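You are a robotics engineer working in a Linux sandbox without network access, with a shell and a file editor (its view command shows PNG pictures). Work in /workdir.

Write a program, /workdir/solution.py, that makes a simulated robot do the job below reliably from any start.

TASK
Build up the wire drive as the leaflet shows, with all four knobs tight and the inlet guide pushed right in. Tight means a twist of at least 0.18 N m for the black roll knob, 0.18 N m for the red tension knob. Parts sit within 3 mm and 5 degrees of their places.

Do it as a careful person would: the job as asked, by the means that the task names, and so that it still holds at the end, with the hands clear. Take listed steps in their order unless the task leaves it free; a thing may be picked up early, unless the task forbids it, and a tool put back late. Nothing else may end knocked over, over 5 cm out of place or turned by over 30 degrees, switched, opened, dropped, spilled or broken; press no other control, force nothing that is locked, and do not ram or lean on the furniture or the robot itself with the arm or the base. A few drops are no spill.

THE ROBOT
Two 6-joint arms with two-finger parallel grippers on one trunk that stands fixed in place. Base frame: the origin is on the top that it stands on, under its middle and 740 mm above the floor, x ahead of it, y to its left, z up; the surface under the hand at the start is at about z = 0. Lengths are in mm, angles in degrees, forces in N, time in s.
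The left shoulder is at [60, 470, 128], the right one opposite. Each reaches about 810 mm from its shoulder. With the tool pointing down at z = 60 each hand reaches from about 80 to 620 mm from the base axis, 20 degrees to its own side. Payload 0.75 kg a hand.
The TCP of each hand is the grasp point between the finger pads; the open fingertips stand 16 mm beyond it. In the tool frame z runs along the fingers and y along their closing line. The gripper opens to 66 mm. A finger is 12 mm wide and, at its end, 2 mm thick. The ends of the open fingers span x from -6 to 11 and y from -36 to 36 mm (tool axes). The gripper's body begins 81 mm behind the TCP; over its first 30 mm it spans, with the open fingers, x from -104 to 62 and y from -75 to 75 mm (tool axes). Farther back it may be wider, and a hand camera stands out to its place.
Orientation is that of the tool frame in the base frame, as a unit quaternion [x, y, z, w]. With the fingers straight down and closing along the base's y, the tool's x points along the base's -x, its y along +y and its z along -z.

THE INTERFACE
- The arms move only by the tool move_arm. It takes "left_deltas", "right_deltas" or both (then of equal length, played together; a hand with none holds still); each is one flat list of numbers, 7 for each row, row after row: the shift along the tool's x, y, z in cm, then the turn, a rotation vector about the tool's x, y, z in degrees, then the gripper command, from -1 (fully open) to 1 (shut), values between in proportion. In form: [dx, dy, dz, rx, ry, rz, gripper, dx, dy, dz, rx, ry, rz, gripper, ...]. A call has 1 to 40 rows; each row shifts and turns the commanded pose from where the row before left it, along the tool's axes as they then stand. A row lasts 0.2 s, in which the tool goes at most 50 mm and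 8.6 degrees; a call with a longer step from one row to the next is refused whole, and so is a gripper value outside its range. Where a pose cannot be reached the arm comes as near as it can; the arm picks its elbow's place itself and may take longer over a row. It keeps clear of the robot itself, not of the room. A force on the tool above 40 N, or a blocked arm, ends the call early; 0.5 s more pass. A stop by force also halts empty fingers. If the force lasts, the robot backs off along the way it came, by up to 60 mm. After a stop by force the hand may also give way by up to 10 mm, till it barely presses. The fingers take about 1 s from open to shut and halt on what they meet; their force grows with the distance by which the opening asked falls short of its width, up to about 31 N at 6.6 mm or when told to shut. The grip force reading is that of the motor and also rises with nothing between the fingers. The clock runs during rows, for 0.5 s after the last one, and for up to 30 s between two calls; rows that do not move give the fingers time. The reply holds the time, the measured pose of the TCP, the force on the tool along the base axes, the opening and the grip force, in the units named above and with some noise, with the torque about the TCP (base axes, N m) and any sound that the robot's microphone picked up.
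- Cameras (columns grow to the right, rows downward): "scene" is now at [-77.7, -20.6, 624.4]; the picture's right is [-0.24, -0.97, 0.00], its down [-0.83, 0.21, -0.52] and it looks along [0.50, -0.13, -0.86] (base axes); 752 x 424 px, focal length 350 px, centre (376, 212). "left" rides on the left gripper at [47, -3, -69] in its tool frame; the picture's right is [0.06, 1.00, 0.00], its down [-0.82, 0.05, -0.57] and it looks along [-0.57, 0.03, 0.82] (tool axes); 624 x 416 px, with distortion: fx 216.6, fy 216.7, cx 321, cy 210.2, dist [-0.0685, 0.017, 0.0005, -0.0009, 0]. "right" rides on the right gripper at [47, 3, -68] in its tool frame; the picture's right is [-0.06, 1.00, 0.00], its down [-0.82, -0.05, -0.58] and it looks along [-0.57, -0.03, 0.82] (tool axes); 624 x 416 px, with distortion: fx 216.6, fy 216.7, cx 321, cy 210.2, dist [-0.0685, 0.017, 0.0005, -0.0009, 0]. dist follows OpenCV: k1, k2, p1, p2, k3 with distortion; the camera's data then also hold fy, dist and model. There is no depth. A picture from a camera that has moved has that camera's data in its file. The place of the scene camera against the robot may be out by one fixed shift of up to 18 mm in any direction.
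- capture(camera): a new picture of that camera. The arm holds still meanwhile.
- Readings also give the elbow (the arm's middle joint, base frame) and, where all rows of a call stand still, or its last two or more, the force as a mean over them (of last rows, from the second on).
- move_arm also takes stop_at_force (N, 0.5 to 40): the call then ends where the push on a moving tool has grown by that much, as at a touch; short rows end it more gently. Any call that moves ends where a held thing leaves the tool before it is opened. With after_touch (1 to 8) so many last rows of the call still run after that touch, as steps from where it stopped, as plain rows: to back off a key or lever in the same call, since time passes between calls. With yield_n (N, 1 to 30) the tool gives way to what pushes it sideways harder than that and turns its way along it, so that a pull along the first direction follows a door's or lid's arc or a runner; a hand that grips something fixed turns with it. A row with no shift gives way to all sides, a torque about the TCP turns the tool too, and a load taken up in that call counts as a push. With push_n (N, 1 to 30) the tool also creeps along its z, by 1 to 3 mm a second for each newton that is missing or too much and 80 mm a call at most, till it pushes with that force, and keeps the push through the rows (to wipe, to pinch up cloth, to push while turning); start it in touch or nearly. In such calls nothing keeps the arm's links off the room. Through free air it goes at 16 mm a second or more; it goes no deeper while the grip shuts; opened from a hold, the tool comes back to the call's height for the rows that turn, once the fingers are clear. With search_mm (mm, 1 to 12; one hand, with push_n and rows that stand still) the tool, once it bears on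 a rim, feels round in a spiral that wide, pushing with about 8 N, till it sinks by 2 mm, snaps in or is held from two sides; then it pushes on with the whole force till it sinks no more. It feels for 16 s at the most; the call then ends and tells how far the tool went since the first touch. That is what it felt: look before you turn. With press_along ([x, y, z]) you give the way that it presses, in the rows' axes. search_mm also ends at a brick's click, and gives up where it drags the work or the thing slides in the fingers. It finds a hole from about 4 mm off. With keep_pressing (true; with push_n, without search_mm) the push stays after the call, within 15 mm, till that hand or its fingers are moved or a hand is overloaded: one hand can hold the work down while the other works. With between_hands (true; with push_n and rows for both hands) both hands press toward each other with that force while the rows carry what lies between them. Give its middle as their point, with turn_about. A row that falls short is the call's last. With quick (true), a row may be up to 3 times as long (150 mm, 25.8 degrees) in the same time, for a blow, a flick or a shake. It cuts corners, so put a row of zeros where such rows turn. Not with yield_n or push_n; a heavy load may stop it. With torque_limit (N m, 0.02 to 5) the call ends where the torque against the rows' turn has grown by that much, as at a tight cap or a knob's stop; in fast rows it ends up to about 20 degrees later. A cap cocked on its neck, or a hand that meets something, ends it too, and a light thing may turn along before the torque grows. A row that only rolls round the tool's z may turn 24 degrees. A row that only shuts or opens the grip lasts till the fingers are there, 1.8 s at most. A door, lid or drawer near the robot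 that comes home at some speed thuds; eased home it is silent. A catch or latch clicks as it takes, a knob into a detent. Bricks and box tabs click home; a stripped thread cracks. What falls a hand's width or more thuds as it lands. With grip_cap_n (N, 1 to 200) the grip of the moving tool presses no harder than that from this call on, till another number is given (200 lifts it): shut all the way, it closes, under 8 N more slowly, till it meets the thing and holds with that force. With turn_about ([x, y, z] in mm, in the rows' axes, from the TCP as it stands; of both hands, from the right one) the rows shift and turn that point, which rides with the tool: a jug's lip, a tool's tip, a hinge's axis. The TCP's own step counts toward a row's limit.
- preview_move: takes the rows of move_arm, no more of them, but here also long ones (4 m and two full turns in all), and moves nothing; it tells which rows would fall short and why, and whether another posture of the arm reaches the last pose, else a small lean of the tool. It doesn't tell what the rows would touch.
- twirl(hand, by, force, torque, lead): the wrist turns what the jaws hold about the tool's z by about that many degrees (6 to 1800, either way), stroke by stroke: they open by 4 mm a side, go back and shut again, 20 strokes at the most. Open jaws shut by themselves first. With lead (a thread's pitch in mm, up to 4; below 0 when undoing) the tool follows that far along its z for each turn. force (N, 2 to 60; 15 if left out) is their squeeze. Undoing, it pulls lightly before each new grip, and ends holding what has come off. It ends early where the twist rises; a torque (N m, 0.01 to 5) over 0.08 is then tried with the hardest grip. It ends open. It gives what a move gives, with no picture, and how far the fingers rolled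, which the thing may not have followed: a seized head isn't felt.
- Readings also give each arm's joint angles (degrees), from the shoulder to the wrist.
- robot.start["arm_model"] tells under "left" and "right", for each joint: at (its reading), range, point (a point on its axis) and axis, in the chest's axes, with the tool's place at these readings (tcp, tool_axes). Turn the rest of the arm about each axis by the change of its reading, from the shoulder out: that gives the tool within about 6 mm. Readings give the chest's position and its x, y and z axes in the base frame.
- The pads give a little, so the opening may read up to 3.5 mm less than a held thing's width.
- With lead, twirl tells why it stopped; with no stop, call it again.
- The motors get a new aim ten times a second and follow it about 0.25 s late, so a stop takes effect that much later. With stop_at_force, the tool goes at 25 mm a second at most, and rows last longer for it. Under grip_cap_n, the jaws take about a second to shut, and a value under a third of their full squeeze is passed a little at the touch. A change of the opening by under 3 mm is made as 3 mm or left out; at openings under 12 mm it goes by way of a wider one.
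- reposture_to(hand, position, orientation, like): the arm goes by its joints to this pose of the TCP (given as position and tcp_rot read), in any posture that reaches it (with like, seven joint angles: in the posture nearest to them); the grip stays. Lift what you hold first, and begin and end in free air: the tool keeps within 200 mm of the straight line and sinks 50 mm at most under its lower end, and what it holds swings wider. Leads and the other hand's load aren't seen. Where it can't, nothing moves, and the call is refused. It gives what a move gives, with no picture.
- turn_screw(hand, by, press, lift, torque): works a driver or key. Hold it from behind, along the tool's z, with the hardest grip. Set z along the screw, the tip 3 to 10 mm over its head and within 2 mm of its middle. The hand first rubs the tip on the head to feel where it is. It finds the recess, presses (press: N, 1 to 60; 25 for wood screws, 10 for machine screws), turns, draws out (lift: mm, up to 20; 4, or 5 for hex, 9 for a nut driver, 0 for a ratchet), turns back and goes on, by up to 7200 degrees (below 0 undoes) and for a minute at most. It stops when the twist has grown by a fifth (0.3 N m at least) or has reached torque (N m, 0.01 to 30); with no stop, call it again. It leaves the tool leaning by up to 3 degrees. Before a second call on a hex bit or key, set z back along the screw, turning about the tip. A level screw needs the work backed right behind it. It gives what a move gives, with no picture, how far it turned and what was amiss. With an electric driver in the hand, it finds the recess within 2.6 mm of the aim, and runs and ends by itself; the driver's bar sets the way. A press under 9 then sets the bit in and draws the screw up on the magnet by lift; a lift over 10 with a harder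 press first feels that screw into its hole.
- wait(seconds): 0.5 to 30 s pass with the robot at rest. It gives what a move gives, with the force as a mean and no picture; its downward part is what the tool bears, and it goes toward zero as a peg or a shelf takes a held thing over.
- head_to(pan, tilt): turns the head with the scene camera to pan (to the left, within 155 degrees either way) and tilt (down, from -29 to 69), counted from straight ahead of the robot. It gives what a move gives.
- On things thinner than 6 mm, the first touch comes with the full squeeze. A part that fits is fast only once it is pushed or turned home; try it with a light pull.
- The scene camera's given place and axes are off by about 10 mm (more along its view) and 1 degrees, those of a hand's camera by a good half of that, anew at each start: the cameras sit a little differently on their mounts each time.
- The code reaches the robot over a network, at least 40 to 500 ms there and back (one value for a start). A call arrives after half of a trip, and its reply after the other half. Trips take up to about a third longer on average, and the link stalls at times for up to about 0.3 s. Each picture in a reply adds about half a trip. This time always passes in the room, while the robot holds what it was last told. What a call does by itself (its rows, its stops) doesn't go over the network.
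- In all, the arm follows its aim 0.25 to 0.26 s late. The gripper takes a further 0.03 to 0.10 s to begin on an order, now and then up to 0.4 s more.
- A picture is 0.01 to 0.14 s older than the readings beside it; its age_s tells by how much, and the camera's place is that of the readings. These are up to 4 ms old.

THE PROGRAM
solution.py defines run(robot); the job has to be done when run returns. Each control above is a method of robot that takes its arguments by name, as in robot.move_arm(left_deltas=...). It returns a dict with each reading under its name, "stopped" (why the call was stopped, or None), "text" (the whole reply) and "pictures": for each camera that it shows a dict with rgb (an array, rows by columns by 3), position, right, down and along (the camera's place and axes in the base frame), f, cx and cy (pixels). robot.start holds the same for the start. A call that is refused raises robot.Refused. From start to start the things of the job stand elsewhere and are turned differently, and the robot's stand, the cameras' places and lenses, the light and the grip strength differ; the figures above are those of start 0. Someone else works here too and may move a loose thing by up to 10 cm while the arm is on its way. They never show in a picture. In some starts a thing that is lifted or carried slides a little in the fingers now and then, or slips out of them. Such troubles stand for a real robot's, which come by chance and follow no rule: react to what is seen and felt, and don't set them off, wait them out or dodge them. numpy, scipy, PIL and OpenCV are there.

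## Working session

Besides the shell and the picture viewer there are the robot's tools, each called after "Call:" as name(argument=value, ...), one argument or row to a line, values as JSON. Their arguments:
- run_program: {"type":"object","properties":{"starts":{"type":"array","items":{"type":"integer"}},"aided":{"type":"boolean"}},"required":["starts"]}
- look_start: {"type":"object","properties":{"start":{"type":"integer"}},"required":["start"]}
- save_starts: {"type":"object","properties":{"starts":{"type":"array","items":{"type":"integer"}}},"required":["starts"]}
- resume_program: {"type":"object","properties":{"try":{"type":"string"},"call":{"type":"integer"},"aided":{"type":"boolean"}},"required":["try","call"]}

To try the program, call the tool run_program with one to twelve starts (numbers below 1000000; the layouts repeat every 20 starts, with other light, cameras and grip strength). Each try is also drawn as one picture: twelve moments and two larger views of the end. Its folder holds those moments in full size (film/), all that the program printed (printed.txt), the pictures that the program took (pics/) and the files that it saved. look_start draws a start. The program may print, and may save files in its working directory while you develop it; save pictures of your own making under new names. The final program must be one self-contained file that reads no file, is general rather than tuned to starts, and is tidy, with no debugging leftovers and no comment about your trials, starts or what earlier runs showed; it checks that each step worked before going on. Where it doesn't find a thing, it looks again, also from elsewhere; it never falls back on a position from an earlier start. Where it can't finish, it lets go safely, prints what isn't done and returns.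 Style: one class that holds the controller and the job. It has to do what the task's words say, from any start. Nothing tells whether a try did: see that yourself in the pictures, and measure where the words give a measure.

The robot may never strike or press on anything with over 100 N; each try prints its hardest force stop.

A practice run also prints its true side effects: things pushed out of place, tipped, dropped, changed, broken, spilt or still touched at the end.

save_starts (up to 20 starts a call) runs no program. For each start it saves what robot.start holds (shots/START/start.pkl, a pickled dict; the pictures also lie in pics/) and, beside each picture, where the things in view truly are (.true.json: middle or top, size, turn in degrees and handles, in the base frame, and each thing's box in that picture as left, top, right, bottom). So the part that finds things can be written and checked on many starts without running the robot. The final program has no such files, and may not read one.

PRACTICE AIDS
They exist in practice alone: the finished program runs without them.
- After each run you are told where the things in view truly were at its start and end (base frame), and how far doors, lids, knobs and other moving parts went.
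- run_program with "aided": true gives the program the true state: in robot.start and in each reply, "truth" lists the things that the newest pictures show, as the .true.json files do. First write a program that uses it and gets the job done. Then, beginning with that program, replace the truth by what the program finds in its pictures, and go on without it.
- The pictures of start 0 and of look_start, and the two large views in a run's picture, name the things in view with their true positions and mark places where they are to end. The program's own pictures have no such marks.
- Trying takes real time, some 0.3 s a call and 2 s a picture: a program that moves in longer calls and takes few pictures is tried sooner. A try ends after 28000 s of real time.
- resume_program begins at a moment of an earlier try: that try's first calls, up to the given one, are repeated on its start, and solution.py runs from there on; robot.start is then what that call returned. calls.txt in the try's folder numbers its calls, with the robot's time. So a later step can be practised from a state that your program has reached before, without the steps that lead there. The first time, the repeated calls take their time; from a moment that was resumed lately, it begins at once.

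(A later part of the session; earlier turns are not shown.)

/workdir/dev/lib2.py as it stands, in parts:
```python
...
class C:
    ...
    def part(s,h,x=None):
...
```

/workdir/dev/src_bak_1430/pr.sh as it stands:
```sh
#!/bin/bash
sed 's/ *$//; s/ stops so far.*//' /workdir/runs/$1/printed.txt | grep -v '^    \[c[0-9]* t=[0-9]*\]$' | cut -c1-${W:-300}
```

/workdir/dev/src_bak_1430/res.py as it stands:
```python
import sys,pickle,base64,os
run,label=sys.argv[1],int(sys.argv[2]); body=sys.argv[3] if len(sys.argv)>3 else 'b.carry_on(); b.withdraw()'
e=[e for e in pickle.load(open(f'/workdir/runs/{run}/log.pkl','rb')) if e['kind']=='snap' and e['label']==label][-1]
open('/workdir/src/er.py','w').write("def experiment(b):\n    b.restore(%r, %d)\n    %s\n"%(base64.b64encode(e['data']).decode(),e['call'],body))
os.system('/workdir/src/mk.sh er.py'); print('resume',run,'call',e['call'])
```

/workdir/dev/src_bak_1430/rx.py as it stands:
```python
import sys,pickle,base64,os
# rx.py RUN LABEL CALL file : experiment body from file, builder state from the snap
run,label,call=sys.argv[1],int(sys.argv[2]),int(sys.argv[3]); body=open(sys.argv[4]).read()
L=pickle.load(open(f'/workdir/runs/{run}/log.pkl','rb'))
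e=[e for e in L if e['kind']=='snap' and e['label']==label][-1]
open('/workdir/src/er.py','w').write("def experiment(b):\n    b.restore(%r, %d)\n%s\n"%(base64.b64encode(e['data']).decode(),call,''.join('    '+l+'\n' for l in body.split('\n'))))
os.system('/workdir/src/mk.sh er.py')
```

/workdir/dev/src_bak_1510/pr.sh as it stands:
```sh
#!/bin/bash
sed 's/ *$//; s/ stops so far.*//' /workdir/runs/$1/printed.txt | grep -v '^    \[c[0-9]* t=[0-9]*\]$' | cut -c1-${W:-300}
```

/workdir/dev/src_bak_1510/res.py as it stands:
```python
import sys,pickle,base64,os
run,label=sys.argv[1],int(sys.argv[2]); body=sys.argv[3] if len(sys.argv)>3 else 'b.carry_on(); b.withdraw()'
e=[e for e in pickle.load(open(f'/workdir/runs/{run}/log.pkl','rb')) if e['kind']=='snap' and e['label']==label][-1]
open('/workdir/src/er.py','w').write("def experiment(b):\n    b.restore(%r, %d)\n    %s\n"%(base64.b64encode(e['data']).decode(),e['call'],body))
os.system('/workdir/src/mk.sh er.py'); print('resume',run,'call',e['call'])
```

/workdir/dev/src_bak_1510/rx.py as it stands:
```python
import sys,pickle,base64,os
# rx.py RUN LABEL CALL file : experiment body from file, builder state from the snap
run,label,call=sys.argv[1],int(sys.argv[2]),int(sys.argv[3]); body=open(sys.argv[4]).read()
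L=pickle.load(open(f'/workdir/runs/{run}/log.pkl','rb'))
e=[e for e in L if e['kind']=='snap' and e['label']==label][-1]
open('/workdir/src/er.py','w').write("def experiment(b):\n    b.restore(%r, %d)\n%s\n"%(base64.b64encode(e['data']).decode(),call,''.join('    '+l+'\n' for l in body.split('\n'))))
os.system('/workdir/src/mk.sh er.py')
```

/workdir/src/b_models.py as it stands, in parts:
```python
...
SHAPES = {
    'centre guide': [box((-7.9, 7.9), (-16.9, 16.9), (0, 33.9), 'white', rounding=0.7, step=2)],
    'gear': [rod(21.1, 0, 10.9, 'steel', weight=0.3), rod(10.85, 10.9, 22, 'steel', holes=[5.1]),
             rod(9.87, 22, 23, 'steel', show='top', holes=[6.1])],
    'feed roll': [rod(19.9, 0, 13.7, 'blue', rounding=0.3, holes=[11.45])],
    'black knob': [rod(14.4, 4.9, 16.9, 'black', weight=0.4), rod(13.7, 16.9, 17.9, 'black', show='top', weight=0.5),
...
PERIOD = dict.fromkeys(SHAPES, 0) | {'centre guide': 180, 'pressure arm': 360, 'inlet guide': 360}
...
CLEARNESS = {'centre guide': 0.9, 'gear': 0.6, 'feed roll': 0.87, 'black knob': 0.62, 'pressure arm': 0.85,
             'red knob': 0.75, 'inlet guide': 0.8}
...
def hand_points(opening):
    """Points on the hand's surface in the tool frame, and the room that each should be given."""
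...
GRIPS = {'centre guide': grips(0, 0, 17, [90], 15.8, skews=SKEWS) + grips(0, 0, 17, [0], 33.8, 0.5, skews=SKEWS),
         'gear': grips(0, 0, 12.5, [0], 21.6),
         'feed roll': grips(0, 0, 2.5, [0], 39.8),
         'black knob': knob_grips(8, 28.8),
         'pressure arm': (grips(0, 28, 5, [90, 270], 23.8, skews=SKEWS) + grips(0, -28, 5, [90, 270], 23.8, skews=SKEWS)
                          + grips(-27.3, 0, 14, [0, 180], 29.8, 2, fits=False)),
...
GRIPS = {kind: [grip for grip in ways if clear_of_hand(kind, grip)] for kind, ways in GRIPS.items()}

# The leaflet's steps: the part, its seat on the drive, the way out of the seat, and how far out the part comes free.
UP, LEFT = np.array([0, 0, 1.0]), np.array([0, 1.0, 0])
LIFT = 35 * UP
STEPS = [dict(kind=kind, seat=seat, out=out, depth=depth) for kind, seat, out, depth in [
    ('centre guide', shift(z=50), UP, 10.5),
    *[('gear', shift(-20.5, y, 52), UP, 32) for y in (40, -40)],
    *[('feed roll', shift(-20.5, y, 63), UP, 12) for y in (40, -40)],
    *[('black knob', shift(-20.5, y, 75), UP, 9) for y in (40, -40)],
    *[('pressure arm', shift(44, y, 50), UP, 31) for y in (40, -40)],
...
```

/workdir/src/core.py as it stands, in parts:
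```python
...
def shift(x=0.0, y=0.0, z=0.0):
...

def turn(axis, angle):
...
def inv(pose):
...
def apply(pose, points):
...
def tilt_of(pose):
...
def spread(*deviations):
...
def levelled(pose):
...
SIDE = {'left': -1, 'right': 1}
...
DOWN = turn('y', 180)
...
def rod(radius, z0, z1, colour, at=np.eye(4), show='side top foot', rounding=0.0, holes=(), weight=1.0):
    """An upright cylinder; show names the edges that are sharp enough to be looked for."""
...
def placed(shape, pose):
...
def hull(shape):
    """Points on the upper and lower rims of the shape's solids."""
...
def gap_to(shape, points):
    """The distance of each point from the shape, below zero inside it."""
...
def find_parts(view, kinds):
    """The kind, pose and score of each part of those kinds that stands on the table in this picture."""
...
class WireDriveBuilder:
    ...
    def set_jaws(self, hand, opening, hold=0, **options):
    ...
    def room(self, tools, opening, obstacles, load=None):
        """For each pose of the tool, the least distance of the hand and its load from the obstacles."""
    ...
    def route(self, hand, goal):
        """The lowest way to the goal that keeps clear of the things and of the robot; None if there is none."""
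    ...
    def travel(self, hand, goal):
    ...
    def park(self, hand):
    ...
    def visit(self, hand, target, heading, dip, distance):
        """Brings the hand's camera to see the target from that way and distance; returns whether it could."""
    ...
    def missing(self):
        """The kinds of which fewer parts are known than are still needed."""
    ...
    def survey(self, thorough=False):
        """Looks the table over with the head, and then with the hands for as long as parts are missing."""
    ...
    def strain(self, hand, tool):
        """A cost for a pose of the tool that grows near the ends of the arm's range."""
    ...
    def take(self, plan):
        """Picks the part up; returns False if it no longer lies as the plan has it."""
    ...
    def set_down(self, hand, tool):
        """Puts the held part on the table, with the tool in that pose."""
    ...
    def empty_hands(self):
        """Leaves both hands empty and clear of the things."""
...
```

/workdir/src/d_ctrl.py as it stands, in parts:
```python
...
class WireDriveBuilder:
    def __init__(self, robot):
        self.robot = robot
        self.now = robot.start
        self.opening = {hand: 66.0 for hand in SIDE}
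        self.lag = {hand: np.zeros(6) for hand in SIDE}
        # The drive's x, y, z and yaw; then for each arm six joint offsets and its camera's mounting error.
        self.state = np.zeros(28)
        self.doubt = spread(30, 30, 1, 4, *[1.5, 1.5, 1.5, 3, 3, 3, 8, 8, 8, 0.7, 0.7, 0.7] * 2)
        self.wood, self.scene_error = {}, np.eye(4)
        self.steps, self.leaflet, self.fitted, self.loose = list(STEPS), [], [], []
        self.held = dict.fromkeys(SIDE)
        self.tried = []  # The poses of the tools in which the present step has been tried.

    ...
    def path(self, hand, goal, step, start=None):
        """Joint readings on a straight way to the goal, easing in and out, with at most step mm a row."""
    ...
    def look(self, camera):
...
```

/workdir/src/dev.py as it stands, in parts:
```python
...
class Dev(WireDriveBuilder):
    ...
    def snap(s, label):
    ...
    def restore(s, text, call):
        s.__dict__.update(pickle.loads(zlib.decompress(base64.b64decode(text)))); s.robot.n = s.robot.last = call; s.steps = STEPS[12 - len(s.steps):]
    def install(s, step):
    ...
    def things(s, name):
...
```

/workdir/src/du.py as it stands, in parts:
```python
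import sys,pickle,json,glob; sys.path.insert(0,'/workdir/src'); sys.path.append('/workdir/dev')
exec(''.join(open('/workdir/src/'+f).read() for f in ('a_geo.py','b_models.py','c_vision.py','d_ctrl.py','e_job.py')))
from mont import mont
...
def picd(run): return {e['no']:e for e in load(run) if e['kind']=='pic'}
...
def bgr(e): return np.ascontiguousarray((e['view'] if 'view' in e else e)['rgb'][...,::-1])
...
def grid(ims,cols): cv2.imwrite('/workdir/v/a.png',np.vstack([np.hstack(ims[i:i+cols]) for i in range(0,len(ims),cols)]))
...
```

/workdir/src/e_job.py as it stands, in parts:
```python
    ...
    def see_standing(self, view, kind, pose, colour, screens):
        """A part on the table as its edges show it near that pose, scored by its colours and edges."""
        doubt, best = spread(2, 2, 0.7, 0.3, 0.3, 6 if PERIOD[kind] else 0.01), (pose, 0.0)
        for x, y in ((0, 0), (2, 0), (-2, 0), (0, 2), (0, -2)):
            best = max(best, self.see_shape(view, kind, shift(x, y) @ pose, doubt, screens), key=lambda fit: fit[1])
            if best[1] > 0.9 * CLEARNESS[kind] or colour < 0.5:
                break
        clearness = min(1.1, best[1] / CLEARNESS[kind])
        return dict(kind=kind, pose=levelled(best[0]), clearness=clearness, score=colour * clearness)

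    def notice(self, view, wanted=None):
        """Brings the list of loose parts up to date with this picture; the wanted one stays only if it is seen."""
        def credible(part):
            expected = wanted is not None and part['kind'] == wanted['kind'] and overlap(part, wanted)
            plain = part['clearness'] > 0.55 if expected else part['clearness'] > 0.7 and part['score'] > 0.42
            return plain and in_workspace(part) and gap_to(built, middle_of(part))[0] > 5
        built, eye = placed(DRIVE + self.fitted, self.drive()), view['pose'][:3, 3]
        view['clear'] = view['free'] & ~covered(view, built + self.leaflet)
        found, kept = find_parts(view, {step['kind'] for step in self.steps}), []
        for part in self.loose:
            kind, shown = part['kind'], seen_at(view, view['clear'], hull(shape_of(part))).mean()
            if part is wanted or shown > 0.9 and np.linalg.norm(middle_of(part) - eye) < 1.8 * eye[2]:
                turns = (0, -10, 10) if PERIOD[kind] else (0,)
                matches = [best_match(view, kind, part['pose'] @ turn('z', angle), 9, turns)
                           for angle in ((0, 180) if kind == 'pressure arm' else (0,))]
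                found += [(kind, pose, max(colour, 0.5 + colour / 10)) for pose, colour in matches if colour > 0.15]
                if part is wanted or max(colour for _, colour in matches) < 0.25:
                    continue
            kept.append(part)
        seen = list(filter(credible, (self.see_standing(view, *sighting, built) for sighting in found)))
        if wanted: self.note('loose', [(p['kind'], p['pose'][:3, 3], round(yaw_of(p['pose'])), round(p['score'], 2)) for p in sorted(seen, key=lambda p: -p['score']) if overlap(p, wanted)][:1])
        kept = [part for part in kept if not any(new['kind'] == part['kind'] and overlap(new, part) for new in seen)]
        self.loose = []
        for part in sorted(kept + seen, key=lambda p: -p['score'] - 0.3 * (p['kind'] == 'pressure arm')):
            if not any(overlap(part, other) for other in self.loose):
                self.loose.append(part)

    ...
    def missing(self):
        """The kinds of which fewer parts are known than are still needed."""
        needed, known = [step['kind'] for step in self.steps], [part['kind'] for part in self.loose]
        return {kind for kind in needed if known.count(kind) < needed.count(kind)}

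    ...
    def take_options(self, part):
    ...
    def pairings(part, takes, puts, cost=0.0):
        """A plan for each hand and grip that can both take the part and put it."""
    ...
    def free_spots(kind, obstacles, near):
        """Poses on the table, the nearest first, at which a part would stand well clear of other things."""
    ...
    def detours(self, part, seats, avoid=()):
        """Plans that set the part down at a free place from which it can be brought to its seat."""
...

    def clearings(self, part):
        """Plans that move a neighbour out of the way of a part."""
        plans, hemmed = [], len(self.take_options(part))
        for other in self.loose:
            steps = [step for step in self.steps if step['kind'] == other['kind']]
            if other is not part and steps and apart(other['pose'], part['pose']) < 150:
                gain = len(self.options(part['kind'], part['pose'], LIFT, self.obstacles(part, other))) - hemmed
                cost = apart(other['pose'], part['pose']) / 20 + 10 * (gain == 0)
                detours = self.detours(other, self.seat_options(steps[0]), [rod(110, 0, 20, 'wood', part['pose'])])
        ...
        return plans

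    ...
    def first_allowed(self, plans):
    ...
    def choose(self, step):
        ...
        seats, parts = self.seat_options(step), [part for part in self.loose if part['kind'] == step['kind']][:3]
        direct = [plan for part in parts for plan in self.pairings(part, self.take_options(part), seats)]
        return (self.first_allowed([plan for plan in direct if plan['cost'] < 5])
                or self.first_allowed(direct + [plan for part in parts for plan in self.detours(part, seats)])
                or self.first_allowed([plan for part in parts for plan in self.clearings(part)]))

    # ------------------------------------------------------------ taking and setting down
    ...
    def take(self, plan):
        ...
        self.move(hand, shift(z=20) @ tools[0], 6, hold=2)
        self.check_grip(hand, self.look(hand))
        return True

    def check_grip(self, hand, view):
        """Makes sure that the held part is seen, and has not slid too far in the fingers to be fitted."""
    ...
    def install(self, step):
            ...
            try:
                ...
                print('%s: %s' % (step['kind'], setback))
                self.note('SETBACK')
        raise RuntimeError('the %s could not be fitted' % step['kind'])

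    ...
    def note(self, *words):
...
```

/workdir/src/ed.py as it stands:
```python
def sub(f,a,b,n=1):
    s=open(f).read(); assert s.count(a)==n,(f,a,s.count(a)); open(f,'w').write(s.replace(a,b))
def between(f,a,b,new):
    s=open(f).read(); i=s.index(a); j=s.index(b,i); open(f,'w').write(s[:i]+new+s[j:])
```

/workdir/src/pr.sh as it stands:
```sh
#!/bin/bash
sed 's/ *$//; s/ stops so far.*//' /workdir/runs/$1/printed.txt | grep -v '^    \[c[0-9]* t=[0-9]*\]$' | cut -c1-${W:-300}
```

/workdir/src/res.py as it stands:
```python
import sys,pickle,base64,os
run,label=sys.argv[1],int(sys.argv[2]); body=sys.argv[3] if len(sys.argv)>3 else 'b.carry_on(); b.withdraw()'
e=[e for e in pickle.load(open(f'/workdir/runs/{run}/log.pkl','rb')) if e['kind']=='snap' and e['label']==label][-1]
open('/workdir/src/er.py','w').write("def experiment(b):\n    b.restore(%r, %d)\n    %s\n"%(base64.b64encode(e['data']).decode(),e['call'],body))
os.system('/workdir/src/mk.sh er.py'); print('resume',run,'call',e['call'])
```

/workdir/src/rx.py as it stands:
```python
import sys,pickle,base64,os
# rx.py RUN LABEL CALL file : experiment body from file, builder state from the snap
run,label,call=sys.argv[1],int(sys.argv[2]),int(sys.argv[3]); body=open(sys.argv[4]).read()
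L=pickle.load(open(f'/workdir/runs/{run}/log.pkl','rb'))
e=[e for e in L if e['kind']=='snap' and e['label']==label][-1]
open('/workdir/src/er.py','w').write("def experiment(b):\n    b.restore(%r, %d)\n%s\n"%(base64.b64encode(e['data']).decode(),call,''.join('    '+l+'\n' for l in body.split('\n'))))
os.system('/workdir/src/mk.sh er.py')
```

View /workdir/v/a.png

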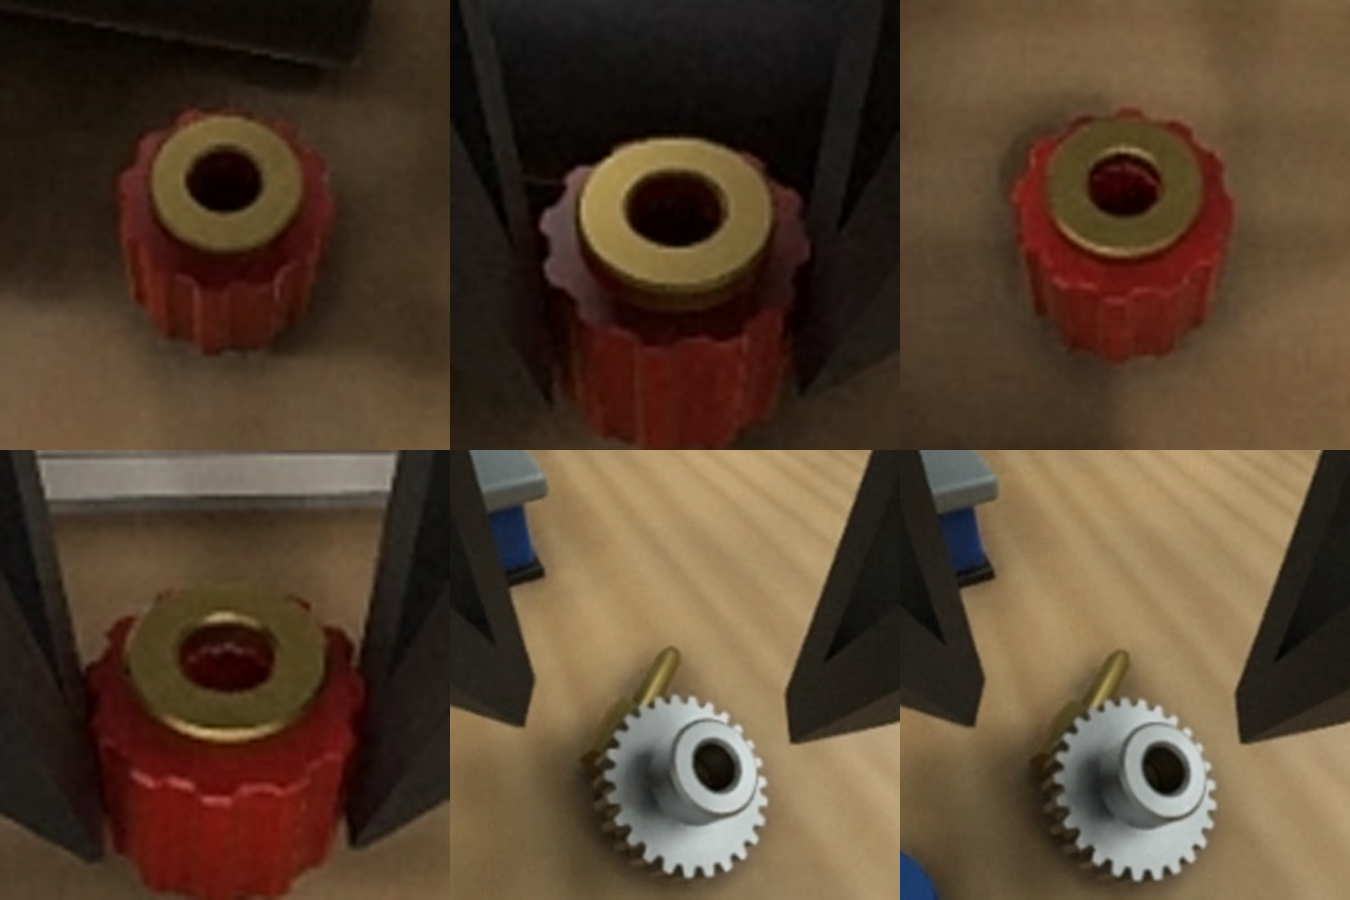

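```bash
cd /workdir/src; cp -r /workdir/src /workdir/dev/src_bak_1700; cat > /tmp/p.py <<'E'
import sys; sys.path.insert(0,'/workdir/src')
from ed import *
sub('b_models.py',"""# The leaflet's steps:""","""# For each round part: the height and width of its waist, what it shows from below, and the leans at which it may lie.
ROUND = {'gear': (5.5, 42.2, rod(18, -1, 0, 'steel', DOWN, show='', holes=[5.1]), (25, 90, 133, 180)),
         'feed roll': (6.9, 39.8, rod(19, -1, 0, 'blue', DOWN, show='', holes=[11.45]), (25, 90)),
         'black knob': (11, 28.8, rod(9.1, -2, 0.1, 'brass', DOWN, show='top', holes=[4.3]), (42, 90, 180)),
         'red knob': (14.5, 26, rod(9.1, -2, 0.1, 'brass', DOWN, show='top', holes=[4.3]), (90, 180))}
UPRIGHT = {kind: kind for kind in SHAPES}
RIGHTING = 78  # How far a hand can tip a part between taking it off the table and setting it down.


def add_fallen(kind, waist, width, underside, leans):
    \"\"\"Makes a kind of its own of each way in which a round part may lie after a fall.\"\"\"
    for lean in leans:
        name, angle = '%s leaning by %d' % (kind, lean), min(lean, RIGHTING)
        shape = placed(SHAPES[kind] + [underside], turn('y', lean) @ shift(z=-waist))
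        middle = shift(z=-hull(shape)[:, 2].min())
        UPRIGHT[name], SHAPES[name], CLEARNESS[name] = kind, placed(shape, middle), CLEARNESS[kind]
        PERIOD[name], GRIPS[name] = 0 if lean == 180 else 360, []
        for heading, share in ((0, 0.42), (0, 0.51), (180, -0.49), (180, -0.58), (0, -0.1), (180, -0.1)):
            pose = shift(3.4, 0, 11.5) @ inv(middle @ turn('z', heading) @ turn('y', share * angle) @ DOWN)
            grip = dict(pose=pose, width=width, cost=0, fits=False, skews=(0, -10, 10))
            if abs(share) > 0.1:
                grip['tipped'] = dict(grip, pose=pose @ middle @ turn('y', angle) @ inv(middle))
            GRIPS[name].append(grip)


for item in ROUND.items():
    add_fallen(item[0], *item[1])

# The leaflet's steps:""")
sub('e_job.py',"""        doubt, best = spread(2, 2, 0.7, 0.3, 0.3, 6 if PERIOD[kind] else 0.01), (pose, 0.0)
""","""        leaning = kind != UPRIGHT[kind] and PERIOD[kind]
        doubt = spread(2, 2, 1.5, 2, 5, 8) if leaning else spread(2, 2, 0.7, 0.3, 0.3, 6 if PERIOD[kind] else 0.01)
        best = pose, 0.0
""")
sub('e_job.py',"""        return dict(kind=kind, pose=levelled(best[0]), clearness=clearness, score=colour * clearness)
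""","""        return dict(kind=kind, pose=best[0] if leaning else levelled(best[0]), clearness=clearness,
                    score=colour * clearness)
""")
sub('e_job.py',"""        found, kept = find_parts(view, {step['kind'] for step in self.steps}), []
""","""        needed = {step['kind'] for step in self.steps}
        sought = [kind for kind in SHAPES if kind in needed or UPRIGHT[kind] in needed & self.troubled]
        found, kept = find_parts(view, sought), []
""")
sub('e_job.py',"""[part['kind'] for part in self.loose]
        return {kind""","""[UPRIGHT[part['kind']] for part in self.loose]
        return {kind""")
sub('d_ctrl.py',"""        self.tried = []  #""","""        self.troubled = set()  # The kinds that have had a setback, so that a part of them may have fallen over.
        self.tried = []  #""")
sub('e_job.py',"""                self.note('SETBACK')
""","""                self.troubled.add(step['kind'])
                self.note('SETBACK')
""")
sub('e_job.py',"""    def clearings(self, part):
""","""    def rightings(self, part):
        \"\"\"Plans that tip a fallen part toward upright, or first move it to where that can be done.\"\"\"
        kind, obstacles, puts = UPRIGHT[part['kind']], self.obstacles(part), {}
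        spots = self.free_spots(kind, obstacles, [280, 0, 0])[:12]
        for hand in SIDE:
            for n, grip in enumerate(GRIPS[part['kind']]):
                stances = [stance for spot in spots * ('tipped' in grip)
                           for stance in self.stances(hand, kind, grip['tipped'], spot, LIFT, obstacles)]
                if stances:
                    puts[hand, n] = sorted(stances, key=lambda stance: stance[0])
        plans = self.pairings(part, self.take_options(part), puts)
        return [dict(plan, staging=True) for plan in plans] + self.detours(part, puts)

    def clearings(self, part):
""")
sub('e_job.py',"""        direct = [plan for part in parts for plan in self.pairings(part, self.take_options(part), seats)]
""","""        fallen = [part for part in self.loose if part['kind'] != step['kind'] == UPRIGHT[part['kind']]][:2]
        direct = [plan for part in parts for plan in self.pairings(part, self.take_options(part), seats)]
""")
sub('e_job.py',"""                or self.first_allowed([plan for part in parts for plan in self.clearings(part)]))
""","""                or self.first_allowed([plan for part in fallen for plan in self.rightings(part)])
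                or self.first_allowed([plan for part in parts + fallen for plan in self.clearings(part)]))
""")
sub('e_job.py',"""        self.check_grip(hand, self.look(hand))
        return True
""","""        if not plan.get('staging'):
            self.check_grip(hand, self.look(hand))
        return True
""")
sub('dev.py',"""s.steps = STEPS[12 - len(s.steps):]""","""s.steps = STEPS[12 - len(s.steps):]""")
E
python /tmp/p.py; ./mk.sh e6.py; python - <<'E'
from du import *
for k in SHAPES:
    if k!=UPRIGHT[k]:
        print(k,hull(SHAPES[k]).mean(0),[(round(gap_to(placed(SHAPES[k],g['pose']),hand_points(g['width']+13)[0]).min(),1), round(float((apply(inv(g['pose']),hand_points(g['width']+9)[0])[:,2]-hand_points(0)[1]).min()),1), round(float((apply(inv(g['tipped']['pose']),hand_points(g['width']+9)[0])[:,2]-hand_points(0)[1]).min()),1) if 'tipped' in g else None) for g in GRIPS[k]])
E
```

```text
gear leaning by 25 [ 2.42  0.   19.09] [(6.5, 8.1, 7.8), (6.5, 7.9, 8.0), (6.5, 8.0, 7.9), (6.5, 7.8, 8.1), (6.6, 8.7, None), (6.6, 8.7, None)]
gear leaning by 90 [ 5.73  0.   21.1 ] [(6.7, 14.2, 14.0), (6.7, 14.1, 14.1), (6.7, 14.1, 14.1), (6.7, 14.0, 14.2), (6.8, 15.5, None), (6.8, 15.5, None)]
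gear leaning by 133 [ 4.19  0.   15.28] [(6.8, 12.3, 12.1), (6.9, 12.2, 12.2), (6.9, 12.2, 12.2), (6.9, 12.1, 12.3), (6.7, 13.6, None), (6.7, 13.6, None)]
gear leaning by 180 [ 0.    0.   11.78] [(6.6, 10.6, 10.4), (6.7, 10.5, 10.5), (6.7, 10.5, 10.5), (6.7, 10.4, 10.6), (6.5, 11.9, None), (6.5, 11.9, None)]
feed roll leaning by 25 [-1.36 -0.   11.74] [(6.5, 8.9, 8.6), (6.5, 8.7, 8.7), (6.5, 8.7, 8.7), (6.5, 8.6, 8.9), (6.6, 9.5, None), (6.6, 9.5, None)]
feed roll leaning by 90 [-3.23 -0.   19.9 ] [(6.5, 13.0, 12.8), (6.5, 12.9, 12.9), (6.5, 12.9, 12.9), (6.5, 12.8, 13.0), (6.8, 14.3, None), (6.8, 14.3, None)]
black knob leaning by 42 [-0.58 -0.   13.69] [(6.6, 8.1, 7.7), (6.6, 7.9, 7.9), (6.6, 7.9, 7.9), (6.6, 7.7, 8.1), (6.6, 9.0, None), (6.6, 9.0, None)]
black knob leaning by 90 [-0.87 -0.   14.4 ] [(6.6, 7.5, 7.3), (6.6, 7.4, 7.4), (6.6, 7.4, 7.4), (6.6, 7.3, 7.5), (6.9, 8.8, None), (6.9, 8.8, None)]
black knob leaning by 180 [-0.   -0.    9.87] [(6.6, 2.1, 1.9), (6.6, 2.0, 2.0), (6.6, 2.0, 2.0), (6.6, 1.9, 2.1), (6.5, 3.4, None), (6.5, 3.4, None)]
red knob leaning by 90 [-0.47 -0.   13.  ] [(6.6, 6.1, 5.9), (6.5, 6.0, 6.0), (6.5, 6.0, 6.0), (6.5, 5.9, 6.1), (7.0, 7.4, None), (7.0, 7.4, None)]
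red knob leaning by 180 [ 0.   -0.   13.97] [(6.6, 6.6, 6.4), (6.5, 6.5, 6.5), (6.5, 6.5, 6.5), (6.5, 6.4, 6.6), (6.5, 7.9, None), (6.5, 7.9, None)]
```

```bash
cd /workdir/src; cat > /tmp/b.txt <<'E'
rng=np.random.default_rng(1); b.troubled=set(); b.tried=[]
for kind in ['gear','black knob','red knob','feed roll']*2:
    parts=[p for p in b.loose if p['kind']==kind and not p.get('done')]
    if not parts: continue
    part=parts[0]; T=b.take_options(part)
    plan=b.first_allowed(b.pairings(part,T,T))
    if not plan or not b.take(plan): print('no take'); continue
    h=plan['hand']; spot=b.free_spots(kind,b.obstacles(),[330,-220*SIDE[h],0])[0]
    for k in range(30):
        tool=shift(*spot[:2,3],rng.uniform(70,100))@turn('z',rng.uniform(0,360))@turn('y',rng.uniform(45,65))@turn('z',rng.choice([0,180]))@DOWN
        if b.strain(h,tool)<1 and b.room([tool],66,b.obstacles())[0]>10 and b.route(h,tool) is not None: break
    b.travel(h,tool); b.set_jaws(h,66,hold=5); b.held[h]=None
    b.loose.append(dict(kind='gear',pose=spot,score=.9,done=True))
    b.park(h)
    b.tag='drop'
    for hd in (0,70):
        if b.visit(h,spot[:3,3],hd,60,200): b.look(h)
    print(kind,spot[:2,3],[(t['name'],t['centre'],t.get('tilt'),t['yaw']) for t in b.things('') if t['name'] not in ('wire drive leaflet',) and np.hypot(*(np.array(t['centre'][:2])-spot[:2,3]))<70])
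    b.tag=None
    for p in b.loose: p.setdefault('done',False)
    b.park(h)
b.look('scene'); b.snap(0)
E
python rx.py 022_start148 0 0 /tmp/b.txt; python res.py 022_start148 0 | tail -1;  C=$(python res.py 022_start148 0 | awk '{print $NF}'); python rx.py 022_start148 0 $C /tmp/b.txt
```

```text
resume 022_start148 call 72
```

Call:
resume_program(
  try="022_start148",
  call=72,
  aided=true,
)

```text
start 148: the program ran to its end; ended at 447 s after 188 calls; force stops 0; side effects: none; picture: runs/025_start148/film.png
truly, at the start (base frame, mm): centre guide middle [198.0, 32.0, 17.0], turned -58.0 degrees; inlet guide middle [275.0, 179.0, 8.0], turned 54.0 degrees; drive gear middle [174.0, 179.0, 12.0], turned -36.0 degrees; blue feed roll middle [311.0, 270.0, 7.0], turned -111.0 degrees; pressure arm middle [410.0, -293.0, 14.0], turned -24.0 degrees; drive gear middle [258.0, 369.0, 12.0], turned -165.0 degrees; blue feed roll middle [361.0, 355.0, 7.0], turned -144.0 degrees; pressure arm middle [442.0, -104.0, 14.0], turned 109.0 degrees; black roll knob middle [368.0, -166.0, 10.0], turned 165.0 degrees; red tension knob middle [252.0, -93.0, 14.0], turned 24.0 degrees; black roll knob middle [296.0, -231.0, 10.0], turned 178.0 degrees; red tension knob middle [192.0, -243.0, 14.0], turned -90.0 degrees
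truly, at the end (base frame, mm): centre guide middle [198.0, 32.0, 17.0], turned -58.0 degrees; inlet guide middle [275.0, 179.0, 8.0], turned 54.0 degrees; drive gear middle [427.0, 231.0, 12.0], turned -19.0 degrees; blue feed roll middle [311.0, 270.0, 7.0], turned -111.0 degrees; pressure arm middle [410.0, -293.0, 14.0], turned -24.0 degrees; drive gear middle [319.0, 355.0, 12.0], turned -163.0 degrees; blue feed roll middle [323.0, 171.0, 7.0], turned 53.0 degrees; pressure arm middle [442.0, -104.0, 14.0], turned 109.0 degrees; black roll knob middle [456.0, -213.0, 10.0], turned -77.0 degrees; red tension knob middle [266.0, -324.0, 18.0], turned -92.0 degrees; black roll knob middle [340.0, -136.0, 10.0], turned 94.0 degrees; red tension knob middle [300.0, -107.0, 14.0], turned 9.0 degrees
```

```bash
cd /workdir/src; W=250 ./pr.sh 025_start148 | grep -v "held"; python - <<'E'
from du import *
P=picd('025_start148'); n=[k for k,e in P.items() if e['tag']=='drop']; print(n)
ims=[cv2.resize((255*(bgr(P[k])[::-1,::-1][108:308,203:403]/255.)**.8).astype(np.uint8),(460,460),interpolation=cv2.INTER_CUBIC) for k in n]
while len(ims)%4: ims.append(ims[0]*0)
grid(ims,4)
E
```

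```text
  #24 loose [('gear', array([169.77, 183.59,  -0.03]), 0, 0.87)]
  #24 at grasp [-0.46  0.61  0.12  0.18 -0.12 -0.03]
gear [360. 220.] [('drive gear', [427.0, 231.0, 12.0], 0, -19.0)]
  #26 loose [('black knob', array([ 367.46, -160.61,   -0.13]), 0, 0.86)]
  #26 at grasp [-0.14  0.31 -0.65  0.1  -0.2   0.07]
black knob [ 360. -180.] []
  #28 loose [('red knob', array([ 191.06, -236.53,   -0.39]), 0, 0.69)]
  #28 at grasp [-0.19 -0.1  -1.63 -0.07  0.03 -0.07]
red knob [ 280. -160.] [('red tension knob', [300.0, -107.0, 14.0], 90, 9.0)]
  #30 loose [('feed roll', array([354.2 , 363.12,  -2.37]), 0, 0.73)]
  #30 at grasp [-0.15 -0.14  0.11  0.08 -0.09  0.03]
feed roll [360. 220.] [('drive gear', [427.0, 231.0, 12.0], 0, -19.0), ('blue feed roll', [315.0, 203.0, 7.0], 0, 50.0)]
  #32 loose []
  #33 survey {'red knob'} [('pressur', 414.0, -272.0, 0.88), ('pressur', 425.0, -103.0, 0.58), ('centre ', 193.0, 38.0, 0.87), ('gear', 315.0, 366.0, 0.84), ('gear', 424.0, 240.0, 0.82), ('black k', 292.0, -224.0, 0.71), ('red kno', 248.0, -86.0, 0.6
  #34 survey left 400 330 {'red knob'} 11
  #35 survey left 430 120 {'red knob'} 11
  #36 survey left 220 60 {'red knob'} 11
  #37 survey left 130 200 {'red knob'} 11
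  #38 survey right 400 330 {'red knob'} 11
  #39 survey right 430 120 {'red knob'} 11
  #40 survey right 220 60 {'red knob'} 11
  #41 survey right 130 200 {'red knob'} 11
no take
  #42 loose [('black knob', array([ 294.43, -225.52,   -0.02]), 0, 0.78)]
  #42 at grasp [ 0.5  -0.37 -0.64 -0.43  0.17  0.4 ]
black knob [ 340. -220.] []
  #44 loose [('red knob', array([250.2 , -86.68,  -0.14]), 0, 0.63)]
  #44 at grasp [ 0.75 -0.3  -0.08 -0.18  0.09  0.15]
red knob [ 280. -260.] [('red tension knob', [266.0, -324.0, 18.0], 139, -92.0)]
  #46 loose [('feed roll', array([310.12, 209.7 ,  -2.1 ]), 0, 0.63)]
  #46 at grasp [0.52 0.43 0.19 0.04 0.26 0.02]
feed roll [360. 180.] [('blue feed roll', [323.0, 171.0, 7.0], 0, 53.0)]
END
[]Traceback (most recent call last):
  File "<stdin>", line 5, in <module>
  File "/workdir/src/du.py", line 101, in grid
    def grid(ims,cols): cv2.imwrite('/workdir/v/a.png',np.vstack([np.hstack(ims[i:i+cols]) for i in range(0,len(ims),cols)]))
                                                       ~~~~~~~~~^^^^^^^^^^^^^^^^^^^^^^^^^^^^^^^^^^^^^^^^^^^^^^^^^^^^^^^^^^^^
    return _nx.concatenate(arrs, 0, dtype=dtype, casting=casting)
           ~~~~~~~~~~~~~~~^^^^^^^^^^^^^^^^^^^^^^^^^^^^^^^^^^^^^^^
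ValueError: need at least one array to concatenate
```

View /workdir/v/a.png

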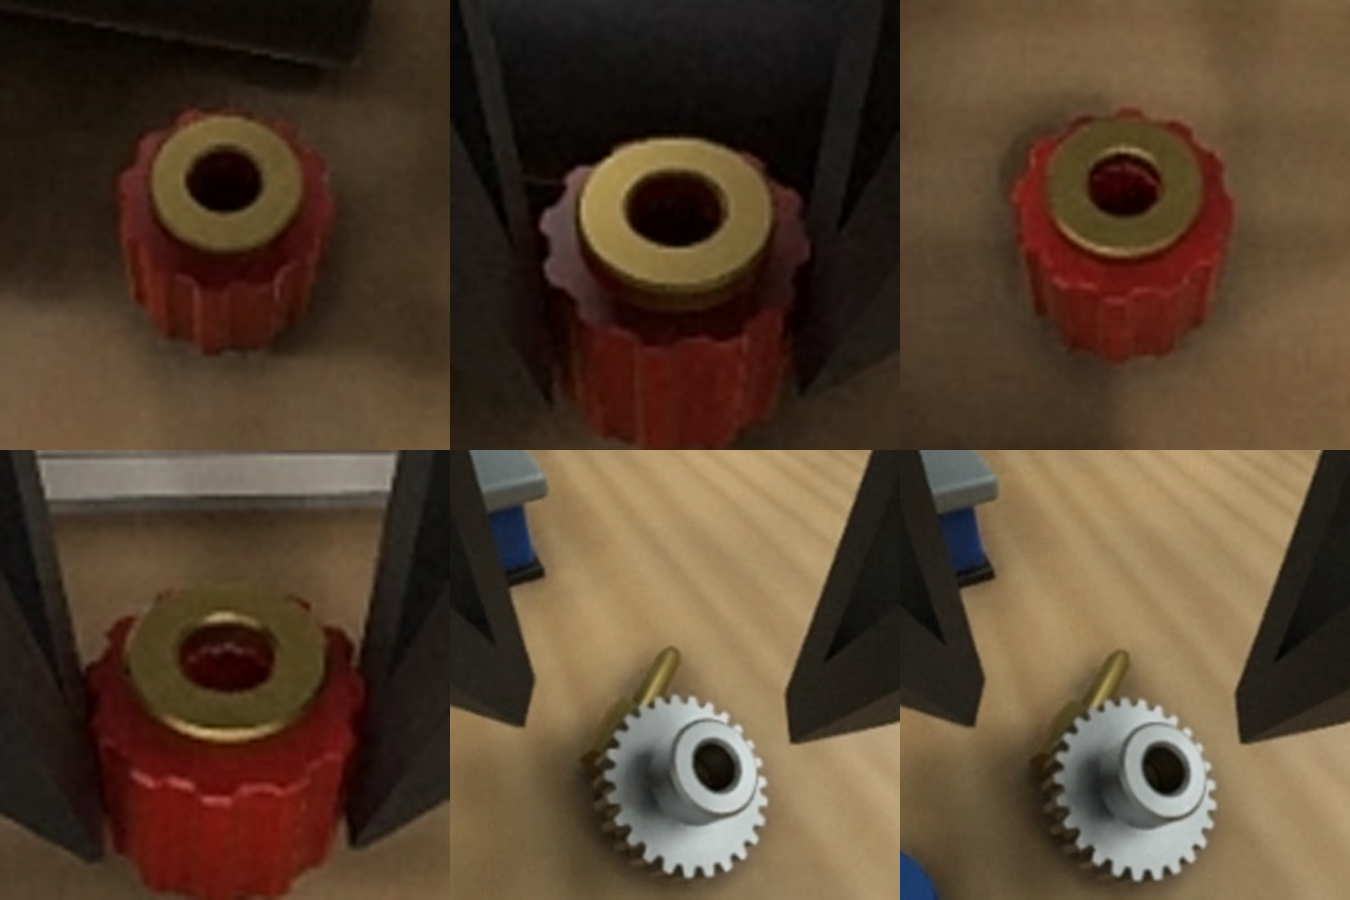

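```bash
cd /workdir/src; python - <<'E'
from du import *
P=picd('025_start148'); k=max(P); e=P[k]; t=e['truth']; t=t['things'] if isinstance(t,dict) else t
print([(x['name'],x['centre'],x.get('tilt')) for x in t])
im=bgr(e); cv2.imwrite('/workdir/v/a.png',cv2.resize(im[120:400,300:700],None,fx=4,fy=4,interpolation=cv2.INTER_CUBIC))
E
```

```text
[('centre guide', [198.0, 32.0, 17.0], 0), ('inlet guide', [275.0, 179.0, 8.0], 90), ('drive gear', [427.0, 231.0, 12.0], 0), ('blue feed roll', [311.0, 270.0, 7.0], 0), ('pressure arm', [410.0, -293.0, 14.0], 0), ('drive gear', [319.0, 355.0, 12.0], 0), ('blue feed roll', [323.0, 171.0, 7.0], 0), ('pressure arm', [442.0, -104.0, 14.0], 0), ('black roll knob', [456.0, -213.0, 10.0], 180), ('red tension knob', [266.0, -324.0, 18.0], 139), ('black roll knob', [340.0, -136.0, 10.0], 180), ('red tension knob', [300.0, -107.0, 14.0], 90)]
```

View /workdir/v/a.png

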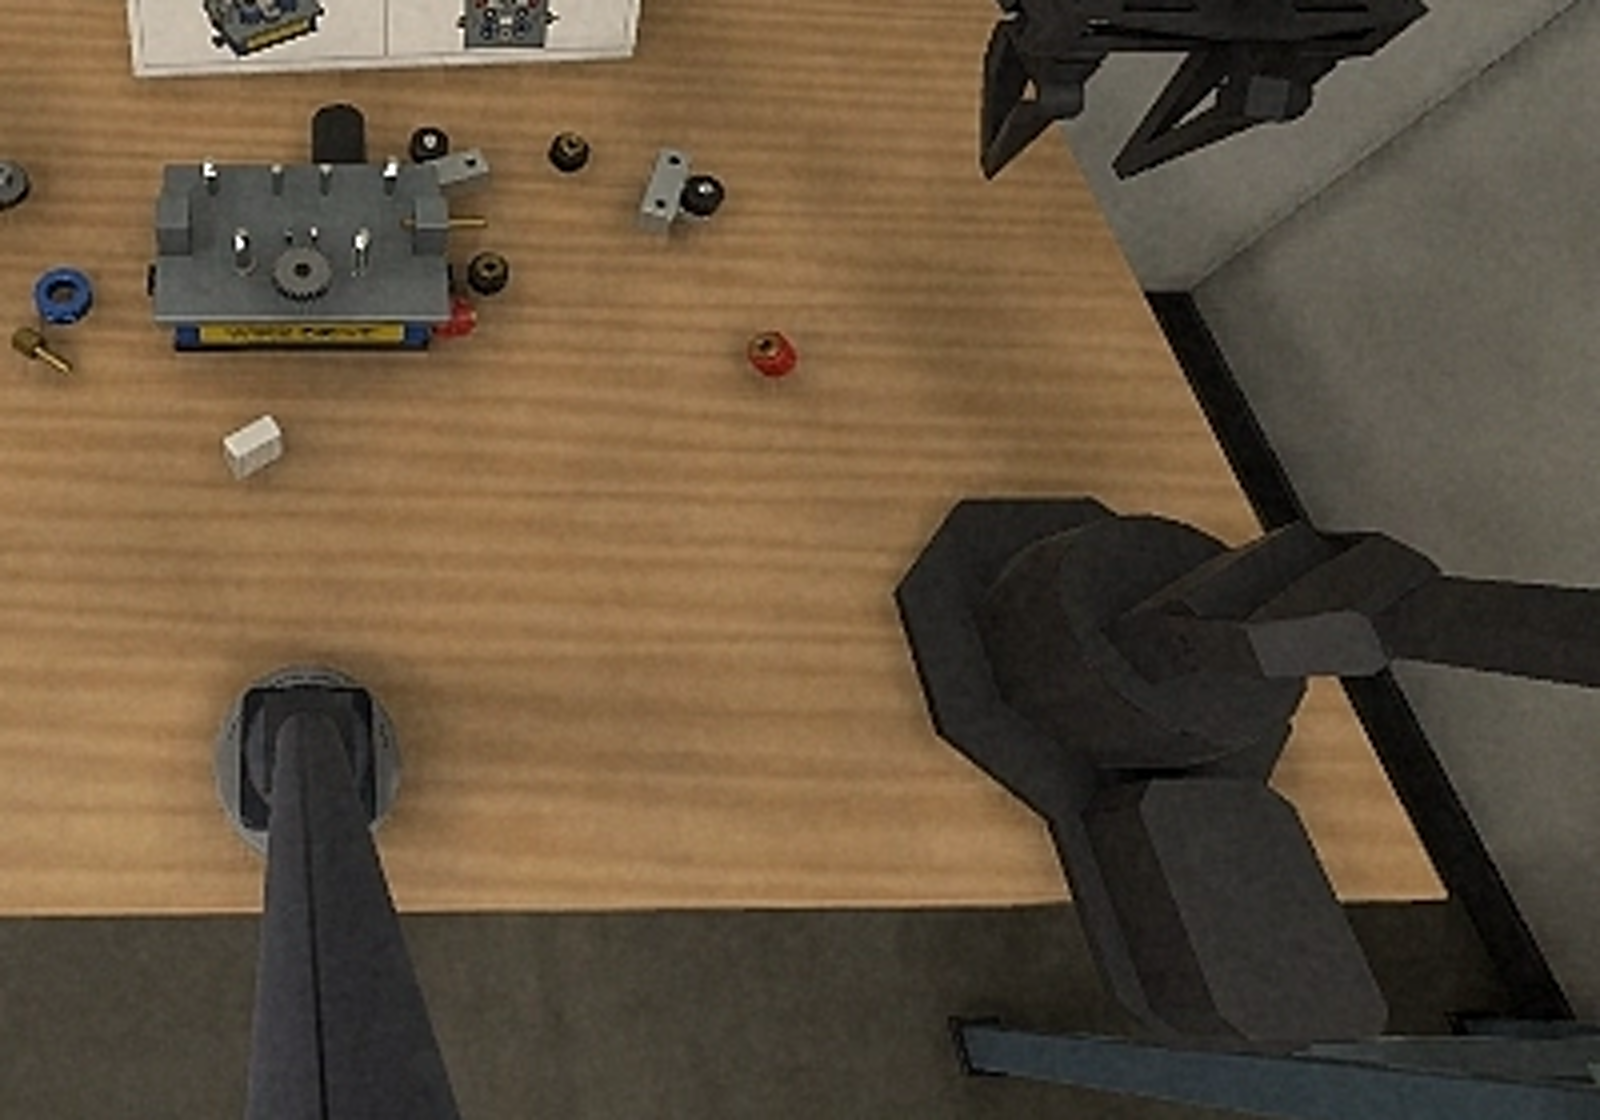

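```bash
cd /workdir/src; sed -i "s/holes=\[4.3\]), (42, 90, 180))/holes=[4.3]), (42, 90, 140, 180))/; s/holes=\[4.3\]), (90, 180))/holes=[4.3]), (90, 139, 180))/" b_models.py; cat > /tmp/right.txt <<'E'
b.tried=[]; b.troubled={'black knob','red knob'}; b.loose=[]; b.survey(True)
def tell(): print([(p['kind'],p['pose'][:2,3].round(),round(p['score'],2)) for p in b.loose if UPRIGHT[p['kind']] in b.troubled]); print('TRUE',[(t['name'][:5],t['centre'],t.get('tilt'),t['yaw']) for t in b.things('knob')])
for k in range(14):
    tell(); t0=time.time()
    fallen=[p for p in b.loose if p['kind']!=UPRIGHT[p['kind']]]
    if not fallen: break
    plan=b.first_allowed([q for p in fallen for q in b.rightings(p)])
    if not plan: print('no plan'); break
    print('plan',plan['hand'],plan['part']['kind'],'cost %.1f'%plan['cost'],'tilt %.0f %.0f'%(tilt_of(plan['take']@DOWN),tilt_of(plan['put']@DOWN)),plan['take'][:3,3],plan['put'][:3,3],'%.0fs'%(time.time()-t0))
    try:
        if b.take(plan): b.set_down(plan['hand'],plan['put'])
    except RuntimeError as e: print('SETBACK',e); b.empty_hands()
    if b.missing(): b.survey()
b.snap(0)
E
C=$(python res.py 025_start148 0 | awk '{print $NF}'); echo $C; tail -2 ../runs/025_start148/calls.txt; python rx.py 025_start148 0 $C /tmp/right.txt
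```

```text
259
259 447.2 s move_arm
260 447.3 s capture
```

Call:
resume_program(
  try="025_start148",
  call=259,
  aided=true,
)

```text
start 148: the program ran to its end; ended at 1183 s after 283 calls; force stops 0; side effects: none; picture: runs/026_start148/film.png
truly, at the start (base frame, mm): centre guide middle [198.0, 32.0, 17.0], turned -58.0 degrees; inlet guide middle [275.0, 179.0, 8.0], turned 54.0 degrees; drive gear middle [174.0, 179.0, 12.0], turned -36.0 degrees; blue feed roll middle [311.0, 270.0, 7.0], turned -111.0 degrees; pressure arm middle [410.0, -293.0, 14.0], turned -24.0 degrees; drive gear middle [258.0, 369.0, 12.0], turned -165.0 degrees; blue feed roll middle [361.0, 355.0, 7.0], turned -144.0 degrees; pressure arm middle [442.0, -104.0, 14.0], turned 109.0 degrees; black roll knob middle [368.0, -166.0, 10.0], turned 165.0 degrees; red tension knob middle [252.0, -93.0, 14.0], turned 24.0 degrees; black roll knob middle [296.0, -231.0, 10.0], turned 178.0 degrees; red tension knob middle [192.0, -243.0, 14.0], turned -90.0 degrees
truly, at the end (base frame, mm): centre guide middle [198.0, 32.0, 17.0], turned -58.0 degrees; inlet guide middle [275.0, 179.0, 8.0], turned 54.0 degrees; drive gear middle [427.0, 231.0, 12.0], turned -19.0 degrees; blue feed roll middle [311.0, 270.0, 7.0], turned -111.0 degrees; pressure arm middle [410.0, -293.0, 14.0], turned -24.0 degrees; drive gear middle [319.0, 355.0, 12.0], turned -163.0 degrees; blue feed roll middle [323.0, 171.0, 7.0], turned 53.0 degrees; pressure arm middle [442.0, -104.0, 14.0], turned 109.0 degrees; black roll knob middle [338.0, -169.0, 10.0], turned -31.0 degrees; red tension knob middle [136.0, 25.0, 13.0], turned -167.0 degrees; black roll knob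 middle [161.0, -48.0, 10.0], turned 60.0 degrees; red tension knob middle [300.0, -107.0, 14.0], turned 9.0 degrees; wire drive leaflet middle [652.0, -68.0, 133.0], turned -87.0 degrees
```

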